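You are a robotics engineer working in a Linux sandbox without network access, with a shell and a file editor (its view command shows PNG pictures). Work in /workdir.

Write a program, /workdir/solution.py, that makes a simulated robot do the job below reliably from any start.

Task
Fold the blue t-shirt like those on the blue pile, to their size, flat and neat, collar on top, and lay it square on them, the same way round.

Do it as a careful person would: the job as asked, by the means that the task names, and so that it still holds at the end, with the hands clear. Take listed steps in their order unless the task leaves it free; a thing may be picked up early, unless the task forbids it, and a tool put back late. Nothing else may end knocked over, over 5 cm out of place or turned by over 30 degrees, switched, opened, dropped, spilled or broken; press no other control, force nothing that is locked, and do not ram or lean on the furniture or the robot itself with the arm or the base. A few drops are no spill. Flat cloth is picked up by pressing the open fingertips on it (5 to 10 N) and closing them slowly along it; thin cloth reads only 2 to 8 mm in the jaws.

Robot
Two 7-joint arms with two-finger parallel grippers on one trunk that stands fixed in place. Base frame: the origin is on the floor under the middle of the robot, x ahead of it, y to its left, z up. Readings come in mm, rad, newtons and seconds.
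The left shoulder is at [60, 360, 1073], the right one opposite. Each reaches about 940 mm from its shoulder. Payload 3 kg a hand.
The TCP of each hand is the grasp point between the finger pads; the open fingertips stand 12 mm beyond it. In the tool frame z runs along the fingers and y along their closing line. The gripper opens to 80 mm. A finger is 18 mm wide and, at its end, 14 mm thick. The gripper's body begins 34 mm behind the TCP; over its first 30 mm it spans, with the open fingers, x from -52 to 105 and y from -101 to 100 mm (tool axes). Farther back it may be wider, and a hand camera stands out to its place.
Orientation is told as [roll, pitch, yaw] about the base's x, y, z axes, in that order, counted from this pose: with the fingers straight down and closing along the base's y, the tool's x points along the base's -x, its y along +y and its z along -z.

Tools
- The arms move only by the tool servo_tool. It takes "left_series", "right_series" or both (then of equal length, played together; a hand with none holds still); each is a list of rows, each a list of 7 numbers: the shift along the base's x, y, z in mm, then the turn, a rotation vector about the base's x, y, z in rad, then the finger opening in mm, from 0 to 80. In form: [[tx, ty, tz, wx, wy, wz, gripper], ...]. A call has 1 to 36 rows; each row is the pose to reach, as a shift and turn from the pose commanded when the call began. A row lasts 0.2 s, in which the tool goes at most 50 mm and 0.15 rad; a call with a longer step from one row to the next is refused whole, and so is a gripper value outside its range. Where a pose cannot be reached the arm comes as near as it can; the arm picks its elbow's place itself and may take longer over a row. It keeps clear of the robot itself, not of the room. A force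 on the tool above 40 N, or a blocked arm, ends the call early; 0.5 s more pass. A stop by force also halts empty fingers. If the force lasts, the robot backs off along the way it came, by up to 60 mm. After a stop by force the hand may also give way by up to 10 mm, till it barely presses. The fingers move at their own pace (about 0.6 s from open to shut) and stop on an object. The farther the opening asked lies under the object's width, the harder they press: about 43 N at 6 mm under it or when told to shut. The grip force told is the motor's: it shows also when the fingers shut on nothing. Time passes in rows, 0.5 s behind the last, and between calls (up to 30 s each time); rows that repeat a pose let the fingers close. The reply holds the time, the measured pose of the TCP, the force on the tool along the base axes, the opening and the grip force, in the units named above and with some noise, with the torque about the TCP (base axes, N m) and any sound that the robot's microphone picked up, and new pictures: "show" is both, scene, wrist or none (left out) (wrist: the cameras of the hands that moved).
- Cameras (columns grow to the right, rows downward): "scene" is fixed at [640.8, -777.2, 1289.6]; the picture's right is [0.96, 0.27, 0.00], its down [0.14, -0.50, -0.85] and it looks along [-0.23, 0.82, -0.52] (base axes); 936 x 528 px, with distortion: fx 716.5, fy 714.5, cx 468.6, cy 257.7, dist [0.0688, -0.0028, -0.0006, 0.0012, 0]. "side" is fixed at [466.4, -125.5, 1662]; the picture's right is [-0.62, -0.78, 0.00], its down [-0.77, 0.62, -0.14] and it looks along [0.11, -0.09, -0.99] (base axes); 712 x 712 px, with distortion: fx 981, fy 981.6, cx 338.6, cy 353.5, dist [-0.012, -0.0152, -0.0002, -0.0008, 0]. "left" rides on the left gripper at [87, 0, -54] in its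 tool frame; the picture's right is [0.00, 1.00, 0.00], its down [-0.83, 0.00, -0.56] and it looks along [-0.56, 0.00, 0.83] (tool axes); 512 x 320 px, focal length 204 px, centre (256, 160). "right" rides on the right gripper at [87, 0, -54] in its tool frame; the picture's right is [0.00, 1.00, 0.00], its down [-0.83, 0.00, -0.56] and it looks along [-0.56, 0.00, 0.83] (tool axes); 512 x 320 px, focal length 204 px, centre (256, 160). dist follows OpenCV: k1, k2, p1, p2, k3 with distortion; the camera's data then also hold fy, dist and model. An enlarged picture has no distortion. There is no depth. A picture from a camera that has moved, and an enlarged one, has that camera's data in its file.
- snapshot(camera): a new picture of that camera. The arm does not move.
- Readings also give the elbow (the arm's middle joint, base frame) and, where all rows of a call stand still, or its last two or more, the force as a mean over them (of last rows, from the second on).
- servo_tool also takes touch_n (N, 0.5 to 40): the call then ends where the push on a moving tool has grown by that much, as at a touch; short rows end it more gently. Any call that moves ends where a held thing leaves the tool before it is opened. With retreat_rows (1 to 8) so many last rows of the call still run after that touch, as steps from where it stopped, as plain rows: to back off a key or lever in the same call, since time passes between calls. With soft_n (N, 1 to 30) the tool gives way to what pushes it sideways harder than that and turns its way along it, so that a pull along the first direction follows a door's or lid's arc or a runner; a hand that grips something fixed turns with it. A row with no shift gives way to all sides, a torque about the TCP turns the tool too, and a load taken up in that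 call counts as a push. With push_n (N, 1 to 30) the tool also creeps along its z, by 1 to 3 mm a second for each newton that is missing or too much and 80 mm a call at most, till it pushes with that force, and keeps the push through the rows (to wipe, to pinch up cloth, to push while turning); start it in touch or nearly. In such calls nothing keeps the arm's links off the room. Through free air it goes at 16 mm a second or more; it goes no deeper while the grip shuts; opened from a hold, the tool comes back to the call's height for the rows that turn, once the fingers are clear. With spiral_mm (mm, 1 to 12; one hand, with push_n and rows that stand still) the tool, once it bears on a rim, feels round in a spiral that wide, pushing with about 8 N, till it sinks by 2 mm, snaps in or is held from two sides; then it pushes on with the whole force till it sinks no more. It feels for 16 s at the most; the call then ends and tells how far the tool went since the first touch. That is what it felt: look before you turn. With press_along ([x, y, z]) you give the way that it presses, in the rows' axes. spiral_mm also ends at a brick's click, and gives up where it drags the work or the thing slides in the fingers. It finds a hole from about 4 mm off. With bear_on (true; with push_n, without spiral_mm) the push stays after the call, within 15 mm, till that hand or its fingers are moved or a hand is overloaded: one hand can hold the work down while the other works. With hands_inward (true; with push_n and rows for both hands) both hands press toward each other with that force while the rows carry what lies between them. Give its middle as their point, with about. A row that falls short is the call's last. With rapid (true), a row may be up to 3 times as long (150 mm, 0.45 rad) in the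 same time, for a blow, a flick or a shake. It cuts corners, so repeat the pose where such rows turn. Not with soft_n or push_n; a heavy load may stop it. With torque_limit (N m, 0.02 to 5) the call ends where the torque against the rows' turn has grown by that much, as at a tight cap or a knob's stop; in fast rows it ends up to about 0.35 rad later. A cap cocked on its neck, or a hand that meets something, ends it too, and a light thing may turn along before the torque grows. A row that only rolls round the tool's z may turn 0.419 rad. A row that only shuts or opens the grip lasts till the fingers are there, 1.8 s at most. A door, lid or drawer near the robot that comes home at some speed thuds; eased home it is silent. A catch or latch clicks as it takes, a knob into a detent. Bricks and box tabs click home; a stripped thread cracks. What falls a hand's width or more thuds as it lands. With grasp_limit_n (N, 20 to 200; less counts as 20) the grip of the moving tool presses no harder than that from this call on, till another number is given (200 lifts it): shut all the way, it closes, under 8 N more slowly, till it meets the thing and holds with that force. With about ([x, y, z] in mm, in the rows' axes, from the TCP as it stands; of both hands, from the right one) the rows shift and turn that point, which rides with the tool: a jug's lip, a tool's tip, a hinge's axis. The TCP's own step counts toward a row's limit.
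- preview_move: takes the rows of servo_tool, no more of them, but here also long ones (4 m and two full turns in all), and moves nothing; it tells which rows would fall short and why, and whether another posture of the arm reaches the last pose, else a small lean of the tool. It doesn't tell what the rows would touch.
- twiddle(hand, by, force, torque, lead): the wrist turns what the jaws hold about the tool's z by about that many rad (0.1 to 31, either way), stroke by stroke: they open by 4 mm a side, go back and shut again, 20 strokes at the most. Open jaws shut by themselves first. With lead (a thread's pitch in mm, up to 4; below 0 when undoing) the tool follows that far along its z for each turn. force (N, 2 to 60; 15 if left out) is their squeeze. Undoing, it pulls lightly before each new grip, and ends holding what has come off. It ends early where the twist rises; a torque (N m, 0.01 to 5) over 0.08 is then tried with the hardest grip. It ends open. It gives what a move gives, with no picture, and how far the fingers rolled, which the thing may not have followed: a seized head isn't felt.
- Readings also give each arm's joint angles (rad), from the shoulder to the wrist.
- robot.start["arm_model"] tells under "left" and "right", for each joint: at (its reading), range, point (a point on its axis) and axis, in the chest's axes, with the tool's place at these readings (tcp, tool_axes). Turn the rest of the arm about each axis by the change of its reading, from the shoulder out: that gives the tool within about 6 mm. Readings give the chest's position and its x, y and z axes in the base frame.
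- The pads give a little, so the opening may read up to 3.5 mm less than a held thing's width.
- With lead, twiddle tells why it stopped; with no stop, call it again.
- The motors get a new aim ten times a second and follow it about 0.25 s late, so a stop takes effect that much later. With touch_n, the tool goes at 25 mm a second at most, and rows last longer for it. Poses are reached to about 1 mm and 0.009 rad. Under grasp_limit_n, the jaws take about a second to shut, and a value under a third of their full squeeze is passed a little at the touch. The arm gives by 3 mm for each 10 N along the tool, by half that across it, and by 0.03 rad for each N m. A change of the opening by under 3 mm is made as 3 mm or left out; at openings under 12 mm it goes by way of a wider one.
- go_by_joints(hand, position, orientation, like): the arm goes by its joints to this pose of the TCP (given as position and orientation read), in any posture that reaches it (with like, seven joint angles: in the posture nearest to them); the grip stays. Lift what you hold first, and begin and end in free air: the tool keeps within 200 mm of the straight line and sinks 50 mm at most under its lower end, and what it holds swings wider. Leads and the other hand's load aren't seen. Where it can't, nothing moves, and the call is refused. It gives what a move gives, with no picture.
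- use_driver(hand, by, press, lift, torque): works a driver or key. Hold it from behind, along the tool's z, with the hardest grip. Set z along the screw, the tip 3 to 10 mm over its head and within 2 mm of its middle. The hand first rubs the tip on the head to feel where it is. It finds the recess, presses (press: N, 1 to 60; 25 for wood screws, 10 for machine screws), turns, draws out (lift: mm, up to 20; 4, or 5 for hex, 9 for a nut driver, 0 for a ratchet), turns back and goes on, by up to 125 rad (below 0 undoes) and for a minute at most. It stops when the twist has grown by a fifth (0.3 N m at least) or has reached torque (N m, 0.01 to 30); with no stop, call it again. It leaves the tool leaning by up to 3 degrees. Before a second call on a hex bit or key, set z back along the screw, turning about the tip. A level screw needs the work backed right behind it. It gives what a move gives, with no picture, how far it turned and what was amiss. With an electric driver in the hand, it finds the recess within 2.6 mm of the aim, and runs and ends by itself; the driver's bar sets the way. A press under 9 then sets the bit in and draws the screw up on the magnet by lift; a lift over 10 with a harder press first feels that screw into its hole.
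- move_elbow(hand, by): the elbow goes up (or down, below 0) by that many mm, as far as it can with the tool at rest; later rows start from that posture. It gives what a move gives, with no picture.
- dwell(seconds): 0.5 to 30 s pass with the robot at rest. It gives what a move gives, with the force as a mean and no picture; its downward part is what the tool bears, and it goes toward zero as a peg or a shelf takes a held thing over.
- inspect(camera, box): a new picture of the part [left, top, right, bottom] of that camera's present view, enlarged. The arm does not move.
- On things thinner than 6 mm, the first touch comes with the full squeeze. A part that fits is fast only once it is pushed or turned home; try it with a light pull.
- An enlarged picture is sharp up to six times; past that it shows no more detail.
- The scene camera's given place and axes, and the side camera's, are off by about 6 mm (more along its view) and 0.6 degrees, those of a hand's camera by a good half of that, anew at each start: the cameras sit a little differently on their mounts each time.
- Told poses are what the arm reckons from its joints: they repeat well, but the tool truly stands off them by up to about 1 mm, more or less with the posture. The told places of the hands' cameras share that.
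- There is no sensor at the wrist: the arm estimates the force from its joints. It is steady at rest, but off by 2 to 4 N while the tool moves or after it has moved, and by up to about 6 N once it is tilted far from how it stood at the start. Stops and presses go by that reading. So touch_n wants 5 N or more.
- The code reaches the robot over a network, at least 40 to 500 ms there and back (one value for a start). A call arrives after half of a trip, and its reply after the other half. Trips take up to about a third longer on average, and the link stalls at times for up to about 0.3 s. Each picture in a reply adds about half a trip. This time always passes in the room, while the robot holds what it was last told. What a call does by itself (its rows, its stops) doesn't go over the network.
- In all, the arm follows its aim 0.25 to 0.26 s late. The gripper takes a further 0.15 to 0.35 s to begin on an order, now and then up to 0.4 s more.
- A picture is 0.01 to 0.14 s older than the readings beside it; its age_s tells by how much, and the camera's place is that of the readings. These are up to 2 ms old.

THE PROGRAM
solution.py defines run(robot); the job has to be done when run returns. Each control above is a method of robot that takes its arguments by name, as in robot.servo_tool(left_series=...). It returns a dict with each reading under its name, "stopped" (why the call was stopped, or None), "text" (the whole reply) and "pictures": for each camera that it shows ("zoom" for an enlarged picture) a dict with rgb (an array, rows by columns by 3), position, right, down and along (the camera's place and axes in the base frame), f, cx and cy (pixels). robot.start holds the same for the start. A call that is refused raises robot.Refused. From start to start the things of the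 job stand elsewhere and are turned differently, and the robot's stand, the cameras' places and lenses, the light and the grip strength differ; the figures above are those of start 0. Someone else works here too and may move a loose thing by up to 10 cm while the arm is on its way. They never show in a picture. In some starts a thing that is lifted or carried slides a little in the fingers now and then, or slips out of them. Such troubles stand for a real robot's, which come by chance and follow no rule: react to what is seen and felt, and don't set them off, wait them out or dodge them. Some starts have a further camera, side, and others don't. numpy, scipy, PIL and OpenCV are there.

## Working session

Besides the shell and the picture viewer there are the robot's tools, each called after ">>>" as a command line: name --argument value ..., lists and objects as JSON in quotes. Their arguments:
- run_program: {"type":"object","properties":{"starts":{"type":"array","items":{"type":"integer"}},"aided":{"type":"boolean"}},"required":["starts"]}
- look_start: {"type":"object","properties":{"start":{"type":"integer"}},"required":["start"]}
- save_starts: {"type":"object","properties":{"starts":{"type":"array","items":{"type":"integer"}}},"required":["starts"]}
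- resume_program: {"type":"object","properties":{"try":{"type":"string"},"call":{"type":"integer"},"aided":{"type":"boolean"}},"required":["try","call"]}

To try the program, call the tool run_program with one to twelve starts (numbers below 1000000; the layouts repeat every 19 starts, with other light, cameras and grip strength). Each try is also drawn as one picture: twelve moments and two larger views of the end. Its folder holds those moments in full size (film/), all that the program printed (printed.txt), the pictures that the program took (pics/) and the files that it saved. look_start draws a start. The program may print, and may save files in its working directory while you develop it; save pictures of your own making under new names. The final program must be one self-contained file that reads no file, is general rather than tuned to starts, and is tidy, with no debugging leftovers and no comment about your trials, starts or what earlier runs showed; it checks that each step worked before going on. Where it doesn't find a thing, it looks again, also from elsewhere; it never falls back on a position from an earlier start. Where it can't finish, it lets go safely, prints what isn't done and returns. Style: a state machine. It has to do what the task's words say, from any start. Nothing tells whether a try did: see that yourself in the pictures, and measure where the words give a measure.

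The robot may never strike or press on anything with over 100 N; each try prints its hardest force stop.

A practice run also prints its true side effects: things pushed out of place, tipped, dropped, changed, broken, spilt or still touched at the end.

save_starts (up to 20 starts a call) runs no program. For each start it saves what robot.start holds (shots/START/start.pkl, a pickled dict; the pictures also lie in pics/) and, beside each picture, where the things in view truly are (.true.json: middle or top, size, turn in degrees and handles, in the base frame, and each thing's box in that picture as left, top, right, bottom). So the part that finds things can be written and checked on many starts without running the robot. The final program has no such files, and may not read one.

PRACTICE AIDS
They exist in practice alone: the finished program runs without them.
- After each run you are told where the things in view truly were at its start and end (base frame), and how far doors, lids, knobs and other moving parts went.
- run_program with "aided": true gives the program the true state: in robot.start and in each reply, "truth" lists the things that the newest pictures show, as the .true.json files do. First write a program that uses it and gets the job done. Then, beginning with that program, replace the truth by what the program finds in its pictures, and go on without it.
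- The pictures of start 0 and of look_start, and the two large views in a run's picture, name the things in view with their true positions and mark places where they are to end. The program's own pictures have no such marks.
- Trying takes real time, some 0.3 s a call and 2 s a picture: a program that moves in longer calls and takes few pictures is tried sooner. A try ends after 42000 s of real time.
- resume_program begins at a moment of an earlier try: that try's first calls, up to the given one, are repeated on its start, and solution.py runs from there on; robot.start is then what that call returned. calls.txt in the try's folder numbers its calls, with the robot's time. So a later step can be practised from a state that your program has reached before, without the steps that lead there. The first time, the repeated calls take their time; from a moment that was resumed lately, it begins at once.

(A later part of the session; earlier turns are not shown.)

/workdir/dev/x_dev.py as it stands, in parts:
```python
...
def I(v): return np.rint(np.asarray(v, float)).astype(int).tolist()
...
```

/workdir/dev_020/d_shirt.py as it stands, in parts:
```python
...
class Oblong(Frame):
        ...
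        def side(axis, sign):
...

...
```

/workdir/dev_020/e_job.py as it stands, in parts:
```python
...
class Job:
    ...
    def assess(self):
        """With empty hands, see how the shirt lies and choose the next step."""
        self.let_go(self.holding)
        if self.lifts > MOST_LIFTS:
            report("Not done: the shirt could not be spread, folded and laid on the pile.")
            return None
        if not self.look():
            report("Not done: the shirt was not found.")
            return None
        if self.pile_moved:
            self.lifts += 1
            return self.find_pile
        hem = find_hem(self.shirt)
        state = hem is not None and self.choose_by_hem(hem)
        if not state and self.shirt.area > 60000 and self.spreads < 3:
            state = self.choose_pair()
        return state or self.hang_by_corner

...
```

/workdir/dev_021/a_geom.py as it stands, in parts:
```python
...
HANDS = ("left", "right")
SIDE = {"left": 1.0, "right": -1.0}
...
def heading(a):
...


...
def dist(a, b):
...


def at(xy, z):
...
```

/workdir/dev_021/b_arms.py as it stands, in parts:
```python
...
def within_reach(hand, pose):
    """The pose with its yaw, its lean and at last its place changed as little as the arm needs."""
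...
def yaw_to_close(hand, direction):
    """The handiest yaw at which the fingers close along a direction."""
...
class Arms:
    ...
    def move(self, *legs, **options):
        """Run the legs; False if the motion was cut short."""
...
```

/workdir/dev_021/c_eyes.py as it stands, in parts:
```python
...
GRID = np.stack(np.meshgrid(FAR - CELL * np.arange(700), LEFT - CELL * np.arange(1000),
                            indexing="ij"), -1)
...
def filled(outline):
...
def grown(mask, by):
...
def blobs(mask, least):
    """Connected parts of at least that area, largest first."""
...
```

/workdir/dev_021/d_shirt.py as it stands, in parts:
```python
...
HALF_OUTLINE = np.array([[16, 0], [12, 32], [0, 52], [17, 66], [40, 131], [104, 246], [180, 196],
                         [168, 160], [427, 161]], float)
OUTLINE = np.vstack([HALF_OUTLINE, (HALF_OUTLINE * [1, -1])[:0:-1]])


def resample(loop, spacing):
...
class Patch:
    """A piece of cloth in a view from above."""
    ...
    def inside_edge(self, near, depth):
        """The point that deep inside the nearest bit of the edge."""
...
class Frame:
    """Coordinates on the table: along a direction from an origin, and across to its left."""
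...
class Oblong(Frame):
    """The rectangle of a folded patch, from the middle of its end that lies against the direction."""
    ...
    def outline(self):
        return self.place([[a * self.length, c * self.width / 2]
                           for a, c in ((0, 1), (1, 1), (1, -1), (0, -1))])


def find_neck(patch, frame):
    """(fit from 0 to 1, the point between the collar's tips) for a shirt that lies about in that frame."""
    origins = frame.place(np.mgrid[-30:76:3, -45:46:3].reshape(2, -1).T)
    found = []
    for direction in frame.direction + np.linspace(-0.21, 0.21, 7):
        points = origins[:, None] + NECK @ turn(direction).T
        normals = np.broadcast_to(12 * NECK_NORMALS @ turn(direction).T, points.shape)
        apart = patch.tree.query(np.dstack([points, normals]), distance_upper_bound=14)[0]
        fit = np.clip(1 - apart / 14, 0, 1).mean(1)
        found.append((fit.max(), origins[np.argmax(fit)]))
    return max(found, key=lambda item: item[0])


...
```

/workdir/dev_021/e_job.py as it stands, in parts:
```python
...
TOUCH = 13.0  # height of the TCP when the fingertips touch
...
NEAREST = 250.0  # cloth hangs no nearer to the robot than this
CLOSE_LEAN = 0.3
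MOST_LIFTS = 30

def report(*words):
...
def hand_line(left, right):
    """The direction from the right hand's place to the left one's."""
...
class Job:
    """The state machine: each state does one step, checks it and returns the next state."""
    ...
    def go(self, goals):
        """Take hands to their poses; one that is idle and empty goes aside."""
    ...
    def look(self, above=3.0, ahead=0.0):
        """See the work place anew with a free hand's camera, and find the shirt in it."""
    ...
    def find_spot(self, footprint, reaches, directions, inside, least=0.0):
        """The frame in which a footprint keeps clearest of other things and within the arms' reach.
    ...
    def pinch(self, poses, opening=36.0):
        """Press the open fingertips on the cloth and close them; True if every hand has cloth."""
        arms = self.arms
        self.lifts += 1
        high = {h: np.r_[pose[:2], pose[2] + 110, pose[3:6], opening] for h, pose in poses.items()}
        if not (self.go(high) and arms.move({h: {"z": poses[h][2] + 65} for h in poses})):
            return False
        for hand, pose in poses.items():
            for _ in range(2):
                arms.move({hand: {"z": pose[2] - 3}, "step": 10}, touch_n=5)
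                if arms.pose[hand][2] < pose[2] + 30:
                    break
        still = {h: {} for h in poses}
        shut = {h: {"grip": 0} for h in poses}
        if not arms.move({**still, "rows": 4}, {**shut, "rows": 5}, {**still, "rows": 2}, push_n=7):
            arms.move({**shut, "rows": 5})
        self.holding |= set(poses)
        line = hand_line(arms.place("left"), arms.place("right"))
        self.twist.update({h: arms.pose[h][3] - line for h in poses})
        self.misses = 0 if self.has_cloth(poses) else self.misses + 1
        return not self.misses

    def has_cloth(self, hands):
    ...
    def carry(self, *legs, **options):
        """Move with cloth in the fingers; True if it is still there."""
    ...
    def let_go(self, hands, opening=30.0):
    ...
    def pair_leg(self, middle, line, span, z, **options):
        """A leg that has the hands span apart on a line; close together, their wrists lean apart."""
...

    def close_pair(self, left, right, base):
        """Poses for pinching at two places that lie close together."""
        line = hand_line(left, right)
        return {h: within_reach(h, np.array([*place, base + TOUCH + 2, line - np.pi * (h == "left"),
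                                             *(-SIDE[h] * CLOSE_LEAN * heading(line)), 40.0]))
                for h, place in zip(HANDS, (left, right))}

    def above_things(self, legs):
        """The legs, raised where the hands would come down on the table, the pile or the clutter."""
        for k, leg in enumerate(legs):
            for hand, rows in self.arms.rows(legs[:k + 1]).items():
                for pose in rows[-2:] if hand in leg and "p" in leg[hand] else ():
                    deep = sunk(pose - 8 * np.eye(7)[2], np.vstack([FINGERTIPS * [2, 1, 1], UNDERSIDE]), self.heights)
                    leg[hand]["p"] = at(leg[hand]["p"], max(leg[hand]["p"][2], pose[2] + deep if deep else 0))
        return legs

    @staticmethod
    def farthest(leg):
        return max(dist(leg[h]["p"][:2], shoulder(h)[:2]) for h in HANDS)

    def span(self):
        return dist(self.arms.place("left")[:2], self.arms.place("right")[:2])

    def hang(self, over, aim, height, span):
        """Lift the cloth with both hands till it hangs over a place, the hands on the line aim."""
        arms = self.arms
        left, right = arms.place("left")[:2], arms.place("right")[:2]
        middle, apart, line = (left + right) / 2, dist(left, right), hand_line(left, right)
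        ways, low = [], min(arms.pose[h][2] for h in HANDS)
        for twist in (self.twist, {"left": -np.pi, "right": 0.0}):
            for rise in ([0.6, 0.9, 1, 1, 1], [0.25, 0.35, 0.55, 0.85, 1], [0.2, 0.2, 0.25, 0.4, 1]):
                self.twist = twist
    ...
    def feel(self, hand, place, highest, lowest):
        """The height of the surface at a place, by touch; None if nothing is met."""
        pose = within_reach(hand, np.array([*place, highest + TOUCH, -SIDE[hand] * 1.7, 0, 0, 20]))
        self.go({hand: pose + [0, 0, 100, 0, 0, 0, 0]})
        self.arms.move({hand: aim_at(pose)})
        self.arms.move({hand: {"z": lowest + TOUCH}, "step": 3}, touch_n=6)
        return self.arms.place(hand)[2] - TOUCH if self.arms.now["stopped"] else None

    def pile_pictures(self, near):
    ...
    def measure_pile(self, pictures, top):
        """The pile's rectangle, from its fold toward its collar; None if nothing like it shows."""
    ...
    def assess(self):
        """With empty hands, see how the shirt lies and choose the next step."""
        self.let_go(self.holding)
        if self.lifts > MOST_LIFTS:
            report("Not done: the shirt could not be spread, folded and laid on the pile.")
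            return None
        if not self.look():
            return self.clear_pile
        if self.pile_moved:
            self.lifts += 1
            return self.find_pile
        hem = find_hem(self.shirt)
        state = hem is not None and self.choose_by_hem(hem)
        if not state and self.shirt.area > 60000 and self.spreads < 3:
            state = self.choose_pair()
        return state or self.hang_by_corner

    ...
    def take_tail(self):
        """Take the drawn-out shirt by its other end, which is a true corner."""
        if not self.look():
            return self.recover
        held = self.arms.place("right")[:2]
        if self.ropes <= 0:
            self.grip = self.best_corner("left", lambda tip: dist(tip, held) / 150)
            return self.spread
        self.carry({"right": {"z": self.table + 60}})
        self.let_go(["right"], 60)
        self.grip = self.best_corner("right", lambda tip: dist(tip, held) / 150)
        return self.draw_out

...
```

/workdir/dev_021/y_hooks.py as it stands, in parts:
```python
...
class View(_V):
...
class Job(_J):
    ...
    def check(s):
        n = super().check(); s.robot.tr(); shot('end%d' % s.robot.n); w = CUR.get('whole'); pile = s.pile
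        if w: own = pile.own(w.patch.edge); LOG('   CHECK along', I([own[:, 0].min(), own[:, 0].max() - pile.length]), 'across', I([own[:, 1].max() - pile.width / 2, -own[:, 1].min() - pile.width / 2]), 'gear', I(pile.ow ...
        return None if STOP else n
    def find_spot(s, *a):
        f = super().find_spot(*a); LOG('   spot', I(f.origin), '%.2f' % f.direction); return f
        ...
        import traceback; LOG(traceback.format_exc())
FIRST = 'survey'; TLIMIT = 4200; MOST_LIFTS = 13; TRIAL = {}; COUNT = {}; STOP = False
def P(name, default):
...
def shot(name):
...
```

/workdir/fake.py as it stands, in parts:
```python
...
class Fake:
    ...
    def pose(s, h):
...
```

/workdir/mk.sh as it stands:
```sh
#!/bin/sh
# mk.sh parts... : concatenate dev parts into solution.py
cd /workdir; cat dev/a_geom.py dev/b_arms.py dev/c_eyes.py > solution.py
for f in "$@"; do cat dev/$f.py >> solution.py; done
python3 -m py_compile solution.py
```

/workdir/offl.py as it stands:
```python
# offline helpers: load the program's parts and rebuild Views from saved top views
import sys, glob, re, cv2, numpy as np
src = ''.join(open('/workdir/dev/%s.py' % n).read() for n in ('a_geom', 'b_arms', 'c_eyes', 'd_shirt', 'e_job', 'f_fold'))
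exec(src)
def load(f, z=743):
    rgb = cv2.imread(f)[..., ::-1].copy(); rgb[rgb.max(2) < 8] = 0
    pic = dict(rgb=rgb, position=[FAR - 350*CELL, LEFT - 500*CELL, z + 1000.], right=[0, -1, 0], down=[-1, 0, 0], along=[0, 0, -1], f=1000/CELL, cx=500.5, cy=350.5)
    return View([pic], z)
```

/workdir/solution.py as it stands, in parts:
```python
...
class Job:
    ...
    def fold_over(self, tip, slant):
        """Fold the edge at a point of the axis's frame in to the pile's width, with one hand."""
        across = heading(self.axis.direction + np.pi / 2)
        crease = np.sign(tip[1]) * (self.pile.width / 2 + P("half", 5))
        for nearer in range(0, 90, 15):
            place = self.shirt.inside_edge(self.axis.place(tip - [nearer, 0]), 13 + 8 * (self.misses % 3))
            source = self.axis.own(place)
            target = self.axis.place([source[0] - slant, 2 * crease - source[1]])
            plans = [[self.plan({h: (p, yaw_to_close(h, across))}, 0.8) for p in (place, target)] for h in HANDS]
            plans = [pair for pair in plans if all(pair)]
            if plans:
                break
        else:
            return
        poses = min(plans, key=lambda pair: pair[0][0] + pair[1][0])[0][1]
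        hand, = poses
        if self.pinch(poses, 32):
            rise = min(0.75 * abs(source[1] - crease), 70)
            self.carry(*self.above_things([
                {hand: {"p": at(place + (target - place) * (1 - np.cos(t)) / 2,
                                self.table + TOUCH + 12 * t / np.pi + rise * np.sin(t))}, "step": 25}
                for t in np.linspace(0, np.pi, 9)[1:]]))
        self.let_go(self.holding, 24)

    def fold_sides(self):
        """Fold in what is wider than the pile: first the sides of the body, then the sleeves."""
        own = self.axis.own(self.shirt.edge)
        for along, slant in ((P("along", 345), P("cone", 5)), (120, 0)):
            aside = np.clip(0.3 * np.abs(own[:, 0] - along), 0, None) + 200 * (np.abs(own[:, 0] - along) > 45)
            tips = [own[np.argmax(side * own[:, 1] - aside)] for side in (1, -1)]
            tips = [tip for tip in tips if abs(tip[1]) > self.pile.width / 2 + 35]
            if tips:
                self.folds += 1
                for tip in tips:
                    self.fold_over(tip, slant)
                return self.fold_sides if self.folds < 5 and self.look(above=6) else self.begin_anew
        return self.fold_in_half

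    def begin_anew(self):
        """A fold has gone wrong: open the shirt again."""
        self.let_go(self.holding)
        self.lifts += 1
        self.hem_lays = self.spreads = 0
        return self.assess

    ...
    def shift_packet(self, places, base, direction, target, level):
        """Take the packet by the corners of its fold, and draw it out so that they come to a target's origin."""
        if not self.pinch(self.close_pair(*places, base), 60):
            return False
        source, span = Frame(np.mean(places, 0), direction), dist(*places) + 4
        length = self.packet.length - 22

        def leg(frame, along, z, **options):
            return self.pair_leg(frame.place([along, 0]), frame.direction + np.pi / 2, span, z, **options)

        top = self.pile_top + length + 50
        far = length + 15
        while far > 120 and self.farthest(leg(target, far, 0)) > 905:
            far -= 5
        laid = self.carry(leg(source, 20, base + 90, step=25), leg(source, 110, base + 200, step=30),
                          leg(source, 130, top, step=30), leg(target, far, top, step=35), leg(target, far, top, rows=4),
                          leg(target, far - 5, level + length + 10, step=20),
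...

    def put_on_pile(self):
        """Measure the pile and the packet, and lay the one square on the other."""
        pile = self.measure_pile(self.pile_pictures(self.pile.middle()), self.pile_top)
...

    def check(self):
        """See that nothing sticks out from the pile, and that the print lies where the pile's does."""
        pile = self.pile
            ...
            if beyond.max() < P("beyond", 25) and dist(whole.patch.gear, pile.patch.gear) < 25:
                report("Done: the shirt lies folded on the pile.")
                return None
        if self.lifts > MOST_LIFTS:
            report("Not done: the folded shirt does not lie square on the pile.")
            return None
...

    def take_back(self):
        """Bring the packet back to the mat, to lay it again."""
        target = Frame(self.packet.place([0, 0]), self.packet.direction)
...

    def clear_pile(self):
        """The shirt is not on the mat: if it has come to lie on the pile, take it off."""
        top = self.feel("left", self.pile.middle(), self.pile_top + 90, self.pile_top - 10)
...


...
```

```bash
cd /workdir
python3 - <<'E'
def sub(f, a, b, n=1):
    s = open(f).read(); assert s.count(a) >= 1, (f, a); open(f, 'w').write(s.replace(a, b) if n == 0 else s.replace(a, b, n))
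e = 'dev/e_job.py'
sub(e, "CLOSE_LEAN = 0.3\n", "CLOSE_LEAN = 0.22\nCREEP = 1.5  # per row, where the fingertips may meet the table\n")
sub(e, '''        self.lifts += 1
        high = {''', '''        self.lifts += 1
        self.misses += 1
        high = {''')
sub(e, '''                arms.move({hand: {"z": pose[2] - 3}, "step": 10}, touch_n=5)
''', '''                arms.move({hand: {"z": pose[2] + 7}, "step": 10}, {hand: {"z": pose[2] - 4}, "step": CREEP}, touch_n=5)
''')
sub(e, '''            arms.move({**shut, "rows": 5})
''', '''            arms.move({h: {"z": arms.pose[h][2] - 2.5, "grip": opening} for h in poses}, {**still, "rows": 3},
                      {**shut, "rows": 5})
''')
sub(e, '''        self.misses = 0 if self.has_cloth(poses) else self.misses + 1
        return not self.misses''', '''        if self.has_cloth(poses):
            self.misses = 0
        return not self.misses''')
sub(e, '"step": 3}, touch_n=6)', '"step": CREEP}, touch_n=6)')
sub(e, "self.spreads < 3:", "self.spreads < 6:")
sub(e, '''        if self.ropes <= 0:
''', '''        if self.ropes <= 0 and np.linalg.norm(self.shirt.edge - held, axis=1).max() > 260:
''')
d = 'dev/d_shirt.py'
sub(d, '''def find_neck(''', '''def find_neck(''')
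sub(d, '''                           for a, c in ((0, 1), (1, 1), (1, -1), (0, -1))])
''', '''                           for a, c in ((0, 1), (1, 1), (1, -1), (0, -1))])

    def near_corners(self, inset):
        """The middle and the span of two places abreast in the near corners, that far inside the edge."""
        inner = self.own(GRID[~grown(~self.patch.mask, inset)])
        along = max(inner[np.argmax(side * inner[:, 1] - 0.8 * inner[:, 0]), 0] for side in (1, -1))
        row = inner[np.abs(inner[:, 0] - along) < 2, 1]
        return np.array([along, (row.max() + row.min()) / 2]), max(np.ptp(row), LEAST_SPAN)
''')
sub(d, "OUTLINE = np.vstack([HALF_OUTLINE, (HALF_OUTLINE * [1, -1])[:0:-1]])\n", "OUTLINE = np.vstack([HALF_OUTLINE, (HALF_OUTLINE * [1, -1])[:0:-1]])\nLEAST_SPAN = 142.0  # the hands pinch no closer together than this\n")
sub(e, '''    def close_pair(self, left, right, base):
        """Poses for pinching at two places that lie close together."""
        line = hand_line(left, right)
        return {h: within_reach(h, np.array([*place, base + TOUCH + 2, line - np.pi * (h == "left"),
                                             *(-SIDE[h] * CLOSE_LEAN * heading(line)), 40.0]))
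                for h, place in zip(HANDS, (left, right))}
''', '''    @staticmethod
    def close_pair(frame, span, base):
        """Poses for pinching close together, on either side of a frame's origin."""
        line = frame.direction + np.pi / 2
        return {h: within_reach(h, np.array([*frame.place([0, SIDE[h] * span / 2]), base + TOUCH + 2,
                                             line - np.pi * (h == "left"),
                                             *(-SIDE[h] * CLOSE_LEAN * heading(line)), 40.0])) for h in HANDS}
''')
E
cat > dev/f_fold.py <<'E'

    def fold_over(self, tip, slant):
        """Fold the edge at a point of the axis's frame in to the pile's width, with one hand.

        The edge is also drawn toward the collar by slant, which takes the slack out of the side.
        """
        across = heading(self.axis.direction + np.pi / 2)
        crease = np.sign(tip[1]) * (self.pile.width / 2 + P("half", -2))
        for nearer in range(0, 90, 10):
            place = self.shirt.inside_edge(self.axis.place(tip - [nearer, 0]), 13 + 8 * (self.misses % 3))
            source = self.axis.own(place)
            target = self.axis.place([source[0] - slant, 2 * crease - source[1]])
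            plans = [[self.plan({h: (p, yaw_to_close(h, across))}, 0.8) for p in (place, target)] for h in HANDS]
            plans = [pair for pair in plans if all(pair)]
            if plans:
                break
        else:
            return
        poses = min(plans, key=lambda pair: pair[0][0] + pair[1][0])[0][1]
        hand, = poses
        if self.pinch(poses, 32):
            rise = min(0.75 * abs(source[1] - crease), 70)
            self.carry(*self.above_things([
                {hand: {"p": at(place + (target - place) * (1 - np.cos(t)) / 2,
                                self.table + TOUCH + 12 * t / np.pi + rise * np.sin(t))}, "step": 25}
                for t in np.linspace(0, np.pi, 9)[1:]]))
        self.let_go(self.holding, 24)

    def fold_sides(self):
        """Fold in what is wider than the pile: first the sides of the body, then the sleeves."""
        own = self.axis.own(self.shirt.edge)
        for along, slant in ((P("along", 380), "cone"), (P("sleeve", 130), "slant")):
            aside = np.clip(0.3 * np.abs(own[:, 0] - along), 0, None) + 200 * (np.abs(own[:, 0] - along) > 45)
            tips = [own[np.argmax(side * own[:, 1] - aside)] for side in (1, -1)]
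            tips = [tip for tip in tips if abs(tip[1]) > self.pile.width / 2 + 35]
            if tips:
                self.folds += 1
                for tip in tips:
                    self.fold_over(tip, P(slant, 0))
                return self.fold_sides if self.folds < 5 and self.look(above=6) else self.begin_anew
        return self.fold_in_half

    def begin_anew(self):
        """A fold has gone wrong: open the shirt again."""
        self.let_go(self.holding)
        self.lifts += 1
        self.hem_lays = self.spreads = 0
        return self.assess

    def as_wide_as_pile(self, oblong):
        return self.pile.width - 15 < oblong.width and oblong.breadth < self.pile.width + P("broad", 34)

    def abreast(self, frame, span, along, z, **options):
        """A leg that has the hands on either side of a frame's axis."""
        return self.pair_leg(frame.place([along, 0]), frame.direction + np.pi / 2, span, z, **options)

    def fold_in_half(self):
        """Draw the strip toward the robot and roll its collar end over onto its hem."""
        strip = Oblong(self.shirt, self.axis.direction)
        if not (self.as_wide_as_pile(strip) and 375 < strip.length < 450 and self.shirt.gear is None):
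            return self.begin_anew
        middle, span = strip.near_corners(P("inset", 16) + 5 * (self.misses % 3))
        grip = Frame(strip.place(middle), strip.direction)
        if not self.pinch(self.close_pair(grip, span, self.table), 32):
            self.let_go(self.holding)
            return self.fold_in_half if self.misses < 3 and self.look(above=6) else self.begin_anew

        def leg(along, height):
            return self.abreast(grip, span + 2, along, self.table + height, step=25)

        end = 2 * (self.pile.length + P("crease", 17) - middle[0])
        back = 0
        while back < 170 and self.farthest(leg(end - back, 0)) > 835:
            back += 10
        high = P("high", 110)
        path = [(8, 55), (35, 0.85 * high), (80, high), (end - 90, high), (end - 30, 0.65 * high), (end, 38)]
        if not self.carry(*self.above_things([leg(along - back, height) for along, height in path])):
            return self.recover
        self.let_go(HANDS, 24)
        self.axis, self.placings = strip, 0
        return self.put_on_pile

    def shift_packet(self, source, base, target, level):
        """Take the packet by the corners of its fold, and draw it out so that they come to a target's origin."""
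        if not self.pinch(self.close_pair(source, self.packet_span, base), 60):
            return False
        length = self.packet.length - 22

        def leg(frame, along, z, **options):
            return self.abreast(frame, self.packet_span + 4, along, z, **options)

        top = self.pile_top + length + 50
        far = length + 15
        while far > 120 and self.farthest(leg(target, far, 0)) > 905:
            far -= 5
        laid = self.carry(leg(source, 20, base + 90, step=25), leg(source, 110, base + 200, step=30),
                          leg(source, 130, top, step=30), leg(target, far, top, step=35), leg(target, far, top, rows=4),
                          leg(target, far - 5, level + length + 10, step=20),
                          leg(target, far - 45, level + length - 20, step=25),
                          leg(target, 25, level + 55, step=25), leg(target, 0, level + 26, step=15))
        if laid:
            self.let_go(HANDS, 44)
        return laid

    def put_on_pile(self):
        """Measure the pile and the packet, and lay the one square on the other."""
        pile = self.measure_pile(self.pile_pictures(self.pile.middle()), self.pile_top)
        if not pile:
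            return self.find_pile
        self.pile = pile
        if not self.look(above=15, ahead=120):
            return self.begin_anew
        packet = self.packet = Oblong(self.shirt, self.axis.direction)
        if not (self.as_wide_as_pile(packet) and -22 < packet.length - pile.length < 40 and self.shirt.gear is not None):
            return self.begin_anew
        self.placings += 1
        middle, self.packet_span = packet.near_corners(P("deep", 20) + 5 * (self.misses % 3))
        self.spot = Frame(packet.place(middle), packet.direction)
        self.grip = Frame(pile.place(middle + [(pile.length - packet.length) / 2 - 3, 0]), pile.direction)
        if self.shift_packet(self.spot, self.table, self.grip, self.pile_top):
            return self.check
        if 0 < self.misses < 3:
            self.let_go(self.holding, 44)
            return self.put_on_pile
        return self.recover

    def stack(self):
        """The pile with the shirt on it, as seen from above."""
        view = View(self.pile_pictures(self.pile.middle()), self.pile_top + 12)
        cloth = blobs(view.blue & grown(filled(self.pile.outline()), 90), 15000)
        return Patch(view, cloth[0]) if cloth else None

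    def check(self):
        """See that nothing sticks out from the pile, and that the print lies where the pile's does."""
        pile, stack = self.pile, self.stack()
        if stack and stack.gear is not None:
            beyond = np.abs(pile.own(stack.edge) - [pile.length / 2, 0]).max(0) - [pile.length / 2, pile.width / 2]
            if beyond.max() < P("beyond", 24) and dist(stack.gear, pile.patch.gear) < 25:
                report("Done: the shirt lies folded on the pile.")
                return None
        if self.lifts > MOST_LIFTS:
            report("Not done: the folded shirt does not lie square on the pile.")
            return None
        return self.take_back

    def take_back(self):
        """Bring the packet back to the mat, to lay it again."""
        if not self.shift_packet(self.grip, self.pile_top, self.spot, self.table):
            return self.recover
        return self.put_on_pile if self.placings < 3 else self.begin_anew

    def clear_pile(self):
        """The shirt is not on the mat: if it has come to lie on the pile, take it off."""
        top = self.feel("left", self.pile.middle(), self.pile_top + 90, self.pile_top - 10)
        plan = top and top > self.pile_top + 4 and self.plan({"left": (self.pile.middle(), 0.0)}, base=top)
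        if not plan:
            report("Not done: the shirt was not found.")
            return None
        self.pinch(plan[1], 50)
        return self.recover


def run(robot):
    job = Job(robot)
    state = job.survey
    while state:
        state = state()
    job.let_go(job.holding)
    job.go({})
E
python3 - <<'E'
s=open('dev/y_hooks.py').read()
s=s.replace("""w = CUR.get('whole'); pile = s.pile
        if w: own = pile.own(w.patch.edge);""","""w = CUR.get('stack'); pile = s.pile
        if w: own = pile.own(w.edge);""").replace("I(pile.own(w.patch.gear) - pile.own(pile.patch.gear))","w.gear is not None and I(pile.own(w.gear) - pile.own(pile.patch.gear))")
s=s.replace("    def find_spot(s, *a):","    def stack(s):\n        CUR['stack'] = super().stack(); return CUR['stack']\n    def find_spot(s, *a):")
open('dev/y_hooks.py','w').write(s)
E
for s in 58 59 61 65 66 68 69 72; do echo $s $(grep -B2 -m1 'flat True' runs/021_start$s/log.txt | cut -c1-60 | tr '\n' ' ') $(grep -m1 '] fold_sides' runs/021_start$s/log.txt); done; cat evm.py | head -40
```

```text
58 let go {'l': ([780, -46, 766], 3.6), 'r': ([780, -330, 76 look 8 area 132 gear None ([[804, -30, 747], [800, -345, flat True fit 0.83 ([370, -213], np.float64(0.05)) [2973/223 #86] fold_sides
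59 let go {'l': ([790, 91, 762], 2.6), 'r': ([790, -193, 762 look 8 area 131 gear None ([[797, 109, 742], [817, -191, flat True fit 0.66 ([380, -66], np.float64(0.05)) [3579/246 #84] fold_sides
61 let go {'l': ([800, -46, 769], 2.6), 'r': ([800, -330, 76 look 7 area 141 gear None ([[817, -29, 742], [814, -348, flat True fit 0.84 ([385, -184], np.float64(-0.02)) [2671/198 #71] fold_sides
65 let go {'l': ([780, -4, 762], 2.9), 'r': ([780, -288, 761 look 14 area 145 gear None ([[790, 18, 742], [791, -296, flat True fit 0.84 ([353, -144], np.float64(-0.01)) [6353/446 #151] fold_sides
66 let go {'r': ([780, -162, 762], 3.6), 'l': ([780, 122, 76 look 7 area 138 gear None ([[787, 145, 742], [803, -177, flat True fit 0.83 ([364, -31], np.float64(0.03)) [2537/186 #71] fold_sides
68 let go {'l': ([837, -68, 792], 2.8), 'r': ([865, -350, 76 look 8 area 139 gear None ([[858, -40, 751], [882, -355, flat True fit 0.84 ([441, -235], np.float64(0.06)) [3360/240 #83] fold_sides
69 let go {'r': ([907, -266, 770], 2.9), 'l': ([879, 16, 801 look 8 area 141 gear None ([[921, 36, 743], [939, -282, 7 flat True fit 0.83 ([487, -162], np.float64(0.08)) [3329/246 #86] fold_sides
72 let go {'r': ([780, -162, 761], 3.4), 'l': ([780, 122, 76 look 9 area 139 gear None ([[792, 131, 742], [799, -183, flat True fit 0.82 ([357, -26], np.float64(0.01)) [3835/266 #98] fold_sides
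exec(open('/workdir/offl.py').read())
import ast
def cases(run):
    for d in sorted(glob.glob('runs/%s_*' % run)):
        pile=None
        for l in open(d+'/log.txt'):
            m=re.match(r"   pile \((\[.*?\]), '(.*?)', (\[.*?\])",l)
            if m: pile=(np.array(eval(m[1])),np.radians(float(m[2])+90),eval(m[3]))
            m=re.match(r'   look (\d+) area (\d+) gear .*?\((\[\[.*\]\]), ([\d.]+)',l)
            if m and int(m[2])>60:
                yield glob.glob(d+'/top_%02d_*'%int(m[1]))[0], np.array(eval(m[3]),float), float(m[4]), pile
def patch_of(f,pile):
    v=load(f); F=Frame(pile[0],pile[1]); w,l=pile[2]
    P=filled(F.place([[-l/2,-w/2],[l/2,-w/2],[l/2,w/2],[-l/2,w/2]]))
    return v,Patch(v,blobs(v.blue&~grown(P,22),4000)[0])
if __name__=='__main__':
  for f,t,op,pile in cases(sys.argv[1]):
    v,p=patch_of(f,pile); Ls=find_layouts(p); L=Ls[0]
    err=[dist(x.place([16,0]),t[4,:2]) for x in Ls]
    k=next((i for i,e in enumerate(err) if e<22),None)
    def s(L): return '%.1f iou%.2f in%.2f '%(L.score,L.overlap,L.inside)+' '.join('%.1f'%v for v in L.shown.values())
    print(f.split('start')[1][:9],'%3d'%(p.area/1000),'OK ' if k==0 else 'BAD',s(L),'' if not k else '| true#%d '%k+s(Ls[k]))
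```

```bash
cd /workdir; python3 - <<'E'
s=open('dev/y_hooks.py').read()
s=s.replace("    def find_spot(s, *a):","""    def carry(s, *legs, **k):
        if CUR['state'] not in FILM: return super().carry(*legs, **k)
        ok = True
        for n in range(0, len(legs), 2):
            ok = ok and super().carry(*legs[n:n + 2], **k); shot('%03d_%s' % (s.robot.n, CUR['state']))
        return ok
    def find_spot(s, *a):""",1).replace("STOP = False","STOP = False; FILM = ()")
open('dev/y_hooks.py','w').write(s)
E
cat > dev/z_exp.py <<'E'
STOP = 2; TLIMIT = 2400; MOST_LIFTS = 24; FILM = ('fold_in_half',)
TRIAL = {'slant': (40, 25), 'broad': [90]}
E
./mk.sh d_shirt e_job f_fold x_dev y_hooks z_exp; python3 synth.py runs/021_start66 364 -31 0.03; python3 fake.py /tmp/syn 4 4 5 5 6 7 7 | cut -c1-200 | tail -32
```

```text
   look 3 area 136 gear None None
   flat True fit 0.91 ([365, -31], np.float64(0.03))
[4/43 #23] fold_sides
   pinch {'l': ([739, 128, 753], 3.0, [-3.1, -0.0, -0.0], 0)}
   let go {'l': ([743, 17, 765], 3.0)}
   pinch {'r': ([749, -167, 753], 3.0, [3.2, -0.0, -0.0], 0)}
   let go {'r': ([746, -56, 765], 3.0)}
   look 4 area 114 gear None None
[4/76 #39] fold_sides
   P slant 40
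   pinch {'l': ([488, 161, 753], 3.0, [-3.1, -0.0, -0.0], 0)}
   let go {'l': ([453, -33, 765], 3.0)}
   P slant 25
   pinch {'l': ([499, -215, 753], 3.0, [-3.1, 0.2, 0.0], 0)}
   let go {'l': ([468, -24, 765], 3.0)}
   look 5 area 76 gear None None
[5/111 #55] fold_sides
[5/111 #55] fold_in_half
   oblong L 425 W 183 B 185 fill 0.98 [365, -31] 0.03 91/-91 92/-91 92/-92 91/-92 91/-91 91/-91 91/-92 gear False
   P broad 90
   pinch {'l': ([397, 45, 753], 3.0, [-1.5, 0.0, -0.2], 0), 'r': ([402, -105, 753], 3.0, [1.6, -0.0, 0.2], 0)}
   let go {'l': ([818, 60, 778], 3.0), 'r': ([823, -92, 778], 3.0)}
[5/133 #64] put_on_pile
   pile ([629, 308], '-62.9', [188, 227], '0.90') top 756 table 740 edge 336
   look 7 area 40 gear [593, -9] None
   oblong L 227 W 180 B 182 fill 1.00 [515, -26] 0.03 91/-90 90/-90 90/-90 90/-90 90/-90 89/-90 90/-91 gear [79, 15]
   pinch {'l': ([533, 45, 753], 3.0, [-1.5, 0.0, -0.2], 0), 'r': ([538, -96, 753], 3.0, [1.6, -0.0, 0.2], 0)}
   let go {'l': ([511, 330, 782], 3.0), 'r': ([577, 200, 782], 3.0)}
[6/166 #80] check
REPORT Done: the shirt lies folded on the pile.
   CHECK along [4, -4] across [-1, -2] gear [0, -1]
```

>>> resume_program --try "021_start66" --call 71 --aided true

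```text
start 66: the program ran to its end; ended at 404 s after 89 calls; force stops 0; side effects: none; picture: runs/024_start66/film.png
truly, at the start (base frame, mm): blue t-shirt middle [538.0, 11.0, 762.0], its own corners (two of the hem, then the upper outer ends) [[488.0, -14.0, 743.0], [542.0, 17.0, 742.0], [573.0, -50.0, 741.0], [490.0, 125.0, 742.0]], the middle of its top edge [583.0, 48.0, 742.0], 22% lying open; folded blue t-shirt middle [628.0, 299.0, 771.0], turned -63.0 degrees; folded blue t-shirt middle [635.0, 304.0, 750.0], turned -66.0 degrees; yellow cloth middle [605.0, -317.0, 761.0], its own corners [[540.0, -256.0, 741.0], [494.0, -318.0, 761.0], [712.0, -394.0, 743.0], [651.0, -205.0, 743.0]], 24% lying open; wing strut middle [690.0, 525.0, 792.0], turned -90.0 degrees; blue pilot middle [578.0, 522.0, 758.0], turned -90.0 degrees; wing strut middle [690.0, 563.0, 792.0], turned -90.0 degrees; wooden propeller middle [644.0, 582.0, 768.0], turned -90.0 degrees; brass sleeve middle [578.0, 582.0, 762.0], turned -90.0 degrees; wing strut middle [690.0, 601.0, 792.0], turned -90.0 degrees; strut block middle [668.0, 582.0, 755.0], turned -90.0 degrees; wing thumb nut middle [508.0, 572.0, 746.0], turned -90.0 degrees; wing strut middle [690.0, 639.0, 792.0], turned -90.0 degrees; brass sleeve middle [578.0, 632.0, 762.0], turned -90.0 degrees
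truly, at the end (base frame, mm): blue t-shirt middle [602.0, 287.0, 797.0], its own corners (two of the hem, then the upper outer ends) [[685.0, 363.0, 789.0], [701.0, 299.0, 791.0], [604.0, 251.0, 790.0], [555.0, 338.0, 794.0]], the middle of its top edge [682.0, 342.0, 793.0], 25% lying open; red tail fin middle [428.0, 612.0, 768.0], turned -82.0 degrees; red pilot middle [438.0, 522.0, 758.0], turned -90.0 degrees; wing thumb nut middle [508.0, 572.0, 746.0], turned -90.0 degrees; wing thumb nut middle [508.0, 632.0, 746.0], turned -90.0 degrees; brass sleeve middle [578.0, 582.0, 762.0], turned -90.0 degrees; brass sleeve middle [578.0, 632.0, 762.0], turned -90.0 degrees; black engine middle [403.0, 732.0, 757.0], turned -96.0 degrees; blue pilot middle [578.0, 522.0, 758.0], turned -90.0 degrees; wooden propeller middle [644.0, 582.0, 768.0], turned -90.0 degrees
```

```bash
cd /workdir; cut -c1-250 runs/024_*/log.txt; N=6 W=310 python3 fold.py 024 66; ls runs/024_*/shot*
```

```text
[1230/186 #0] survey
[1242/205 #7] find_pile
   pile ([628, 296], '-63.3', [181, 218], '0.92') top 779 table 739 edge 338
   pile ([629, 296], '-63.4', [179, 218], '0.92') top 780 table 739 edge 338
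[1256/223 #18] assess
   look 3 area 138 gear None ([[787, 145, 742], [803, -177, 746], [480, -174, 741], [507, 136, 741], [381, -24, 742]], 0.92, 768.0)
   flat True fit 0.85 ([365, -30], np.float64(0.03))
[1261/229 #22] fold_sides
   pinch {'l': ([741, 127, 755], 5.3, [-3.1, -0.0, -0.0], -0.1)}
   let go {'l': ([743, 8, 764], 4.8)}
   pinch {'r': ([748, -168, 755], 2.2, [3.2, -0.0, -0.0], -0.0)}
   let go {'r': ([744, -47, 764], 2.2)}
   look 4 area 97 gear None ([[801, 8, 762], [804, -40, 756], [505, -140, 741], [544, 114, 741], [396, -14, 742]], 0.66, 775.0)
[1451/276 #38] fold_sides
   P slant 40
   pinch {'l': ([495, 139, 756], 3.1, [-3.1, -0.0, -0.0], -0.1)}
   let go {'l': ([460, -18, 764], 3.1)}
   P slant 25
   pinch {'l': ([486, -174, 756], 4.1, [-3.1, 0.2, 0.0], -0.2)}
   let go {'l': ([457, -55, 764], 4.1)}
   elbow left [-0.1 -0.4 -0.4  2.2 -0.1  1.3 -2.3]
   look 5 area 71 gear None ([[791, -14, 754], [798, -35, 756], [487, -76, 765], [483, 25, 750], [383, -28, 742]], 0.48, 777.0)
[1656/318 #55] fold_sides
[1656/318 #55] fold_in_half
   oblong L 441 W 168 B 173 fill 0.96 [371, -45] 0.05 86/-81 86/-82 85/-84 83/-85 82/-86 82/-84 81/-80 gear False
   P broad 90
   pinch {'l': ([398, 29, 758], 2.4, [-1.5, 0.0, -0.2], 0.3), 'r': ([403, -112, 757], 2.9, [1.6, -0.0, 0.2], 0.2)}
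   let go {'l': ([806, 51, 777], 2.4), 'r': ([814, -93, 777], 2.9)}
[1862/351 #67] put_on_pile
   pile ([628, 295], '-63.2', [179, 218], '0.92') top 780 table 739 edge 338
   look 7 area 34 gear [705, -5] ([[827, -14, 749], [836, -47, 755], [724, -53, 748], [717, 51, 759], [831, -1, 753]], 0.25, 783.0)
   oblong L 210 W 179 B 184 fill 0.91 [635, -31] 0.07 88/-89 90/-89 93/-90 92/-91 85/-89 83/-88 83/-88 gear [72, 22]
   pinch {'l': ([664, 39, 763], 8.6, [-1.5, 0.0, -0.2], 0.2), 'r': ([673, -100, 760], 9.4, [1.6, -0.0, 0.2], 0.0)}
   let go {'l': ([530, 325, 806], 8.4), 'r': ([596, 195, 806], 8.6)}
[2201/394 #83] check
REPORT Done: the shirt lies folded on the pile.
   truth [[685, 363, 789], [701, 299, 791], [604, 251, 790], [555, 338, 794], [682, 342, 793]] {'centre': [602.0, 287.0, 797.0], 'corners': [[496.0, 316.0, 813.0], [563.0, 171.0, 801.0], [725.0, 245.0, 783.0], [658.0, 415.0, 792.0]], 'top_z': 825.0, 
   CHECK along [-8, -4] across [6, 5] gear [-18, 6]
   truth [[685, 363, 789], [701, 299, 791], [604, 251, 790], [555, 338, 794], [682, 342, 793]] {'centre': [602.0, 287.0, 797.0], 'corners': [[496.0, 316.0, 813.0], [563.0, 171.0, 801.0], [725.0, 245.0, 783.0], [658.0, 415.0, 792.0]], 'top_z': 825.0, 
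runs/024_start66/shot_061_fold_in_half.jpg
runs/024_start66/shot_063_fold_in_half.jpg
runs/024_start66/shot_065_fold_in_half.jpg
runs/024_start66/shot_end87.jpg
```

```bash
cd /workdir
cat > one.py <<'E'
# one.py RUN START : fold views in one row, scene shots below
import subprocess,sys,glob,cv2,numpy as np,os
subprocess.run('N=5 W=380 python3 fold.py %s %s'%tuple(sys.argv[1:3]),shell=True)
a=cv2.imread('v/a.jpg'); x0,y0,w=map(int,os.environ.get('BOX','250,130,420').split(','))
sh=[cv2.resize(cv2.imread(f)[y0:y0+w*3//4,x0:x0+w],(475,356),interpolation=cv2.INTER_CUBIC) for f in sorted(glob.glob('runs/%s_start%s/shot*'%tuple(sys.argv[1:3])))][-4:]
cv2.imwrite('v/a.jpg',np.vstack([a,np.hstack(sh+[np.zeros((356,475,3),'u1')]*(4-len(sh)))]),[1,90])
E
python3 one.py 024 66
```

```text
(no output)
```

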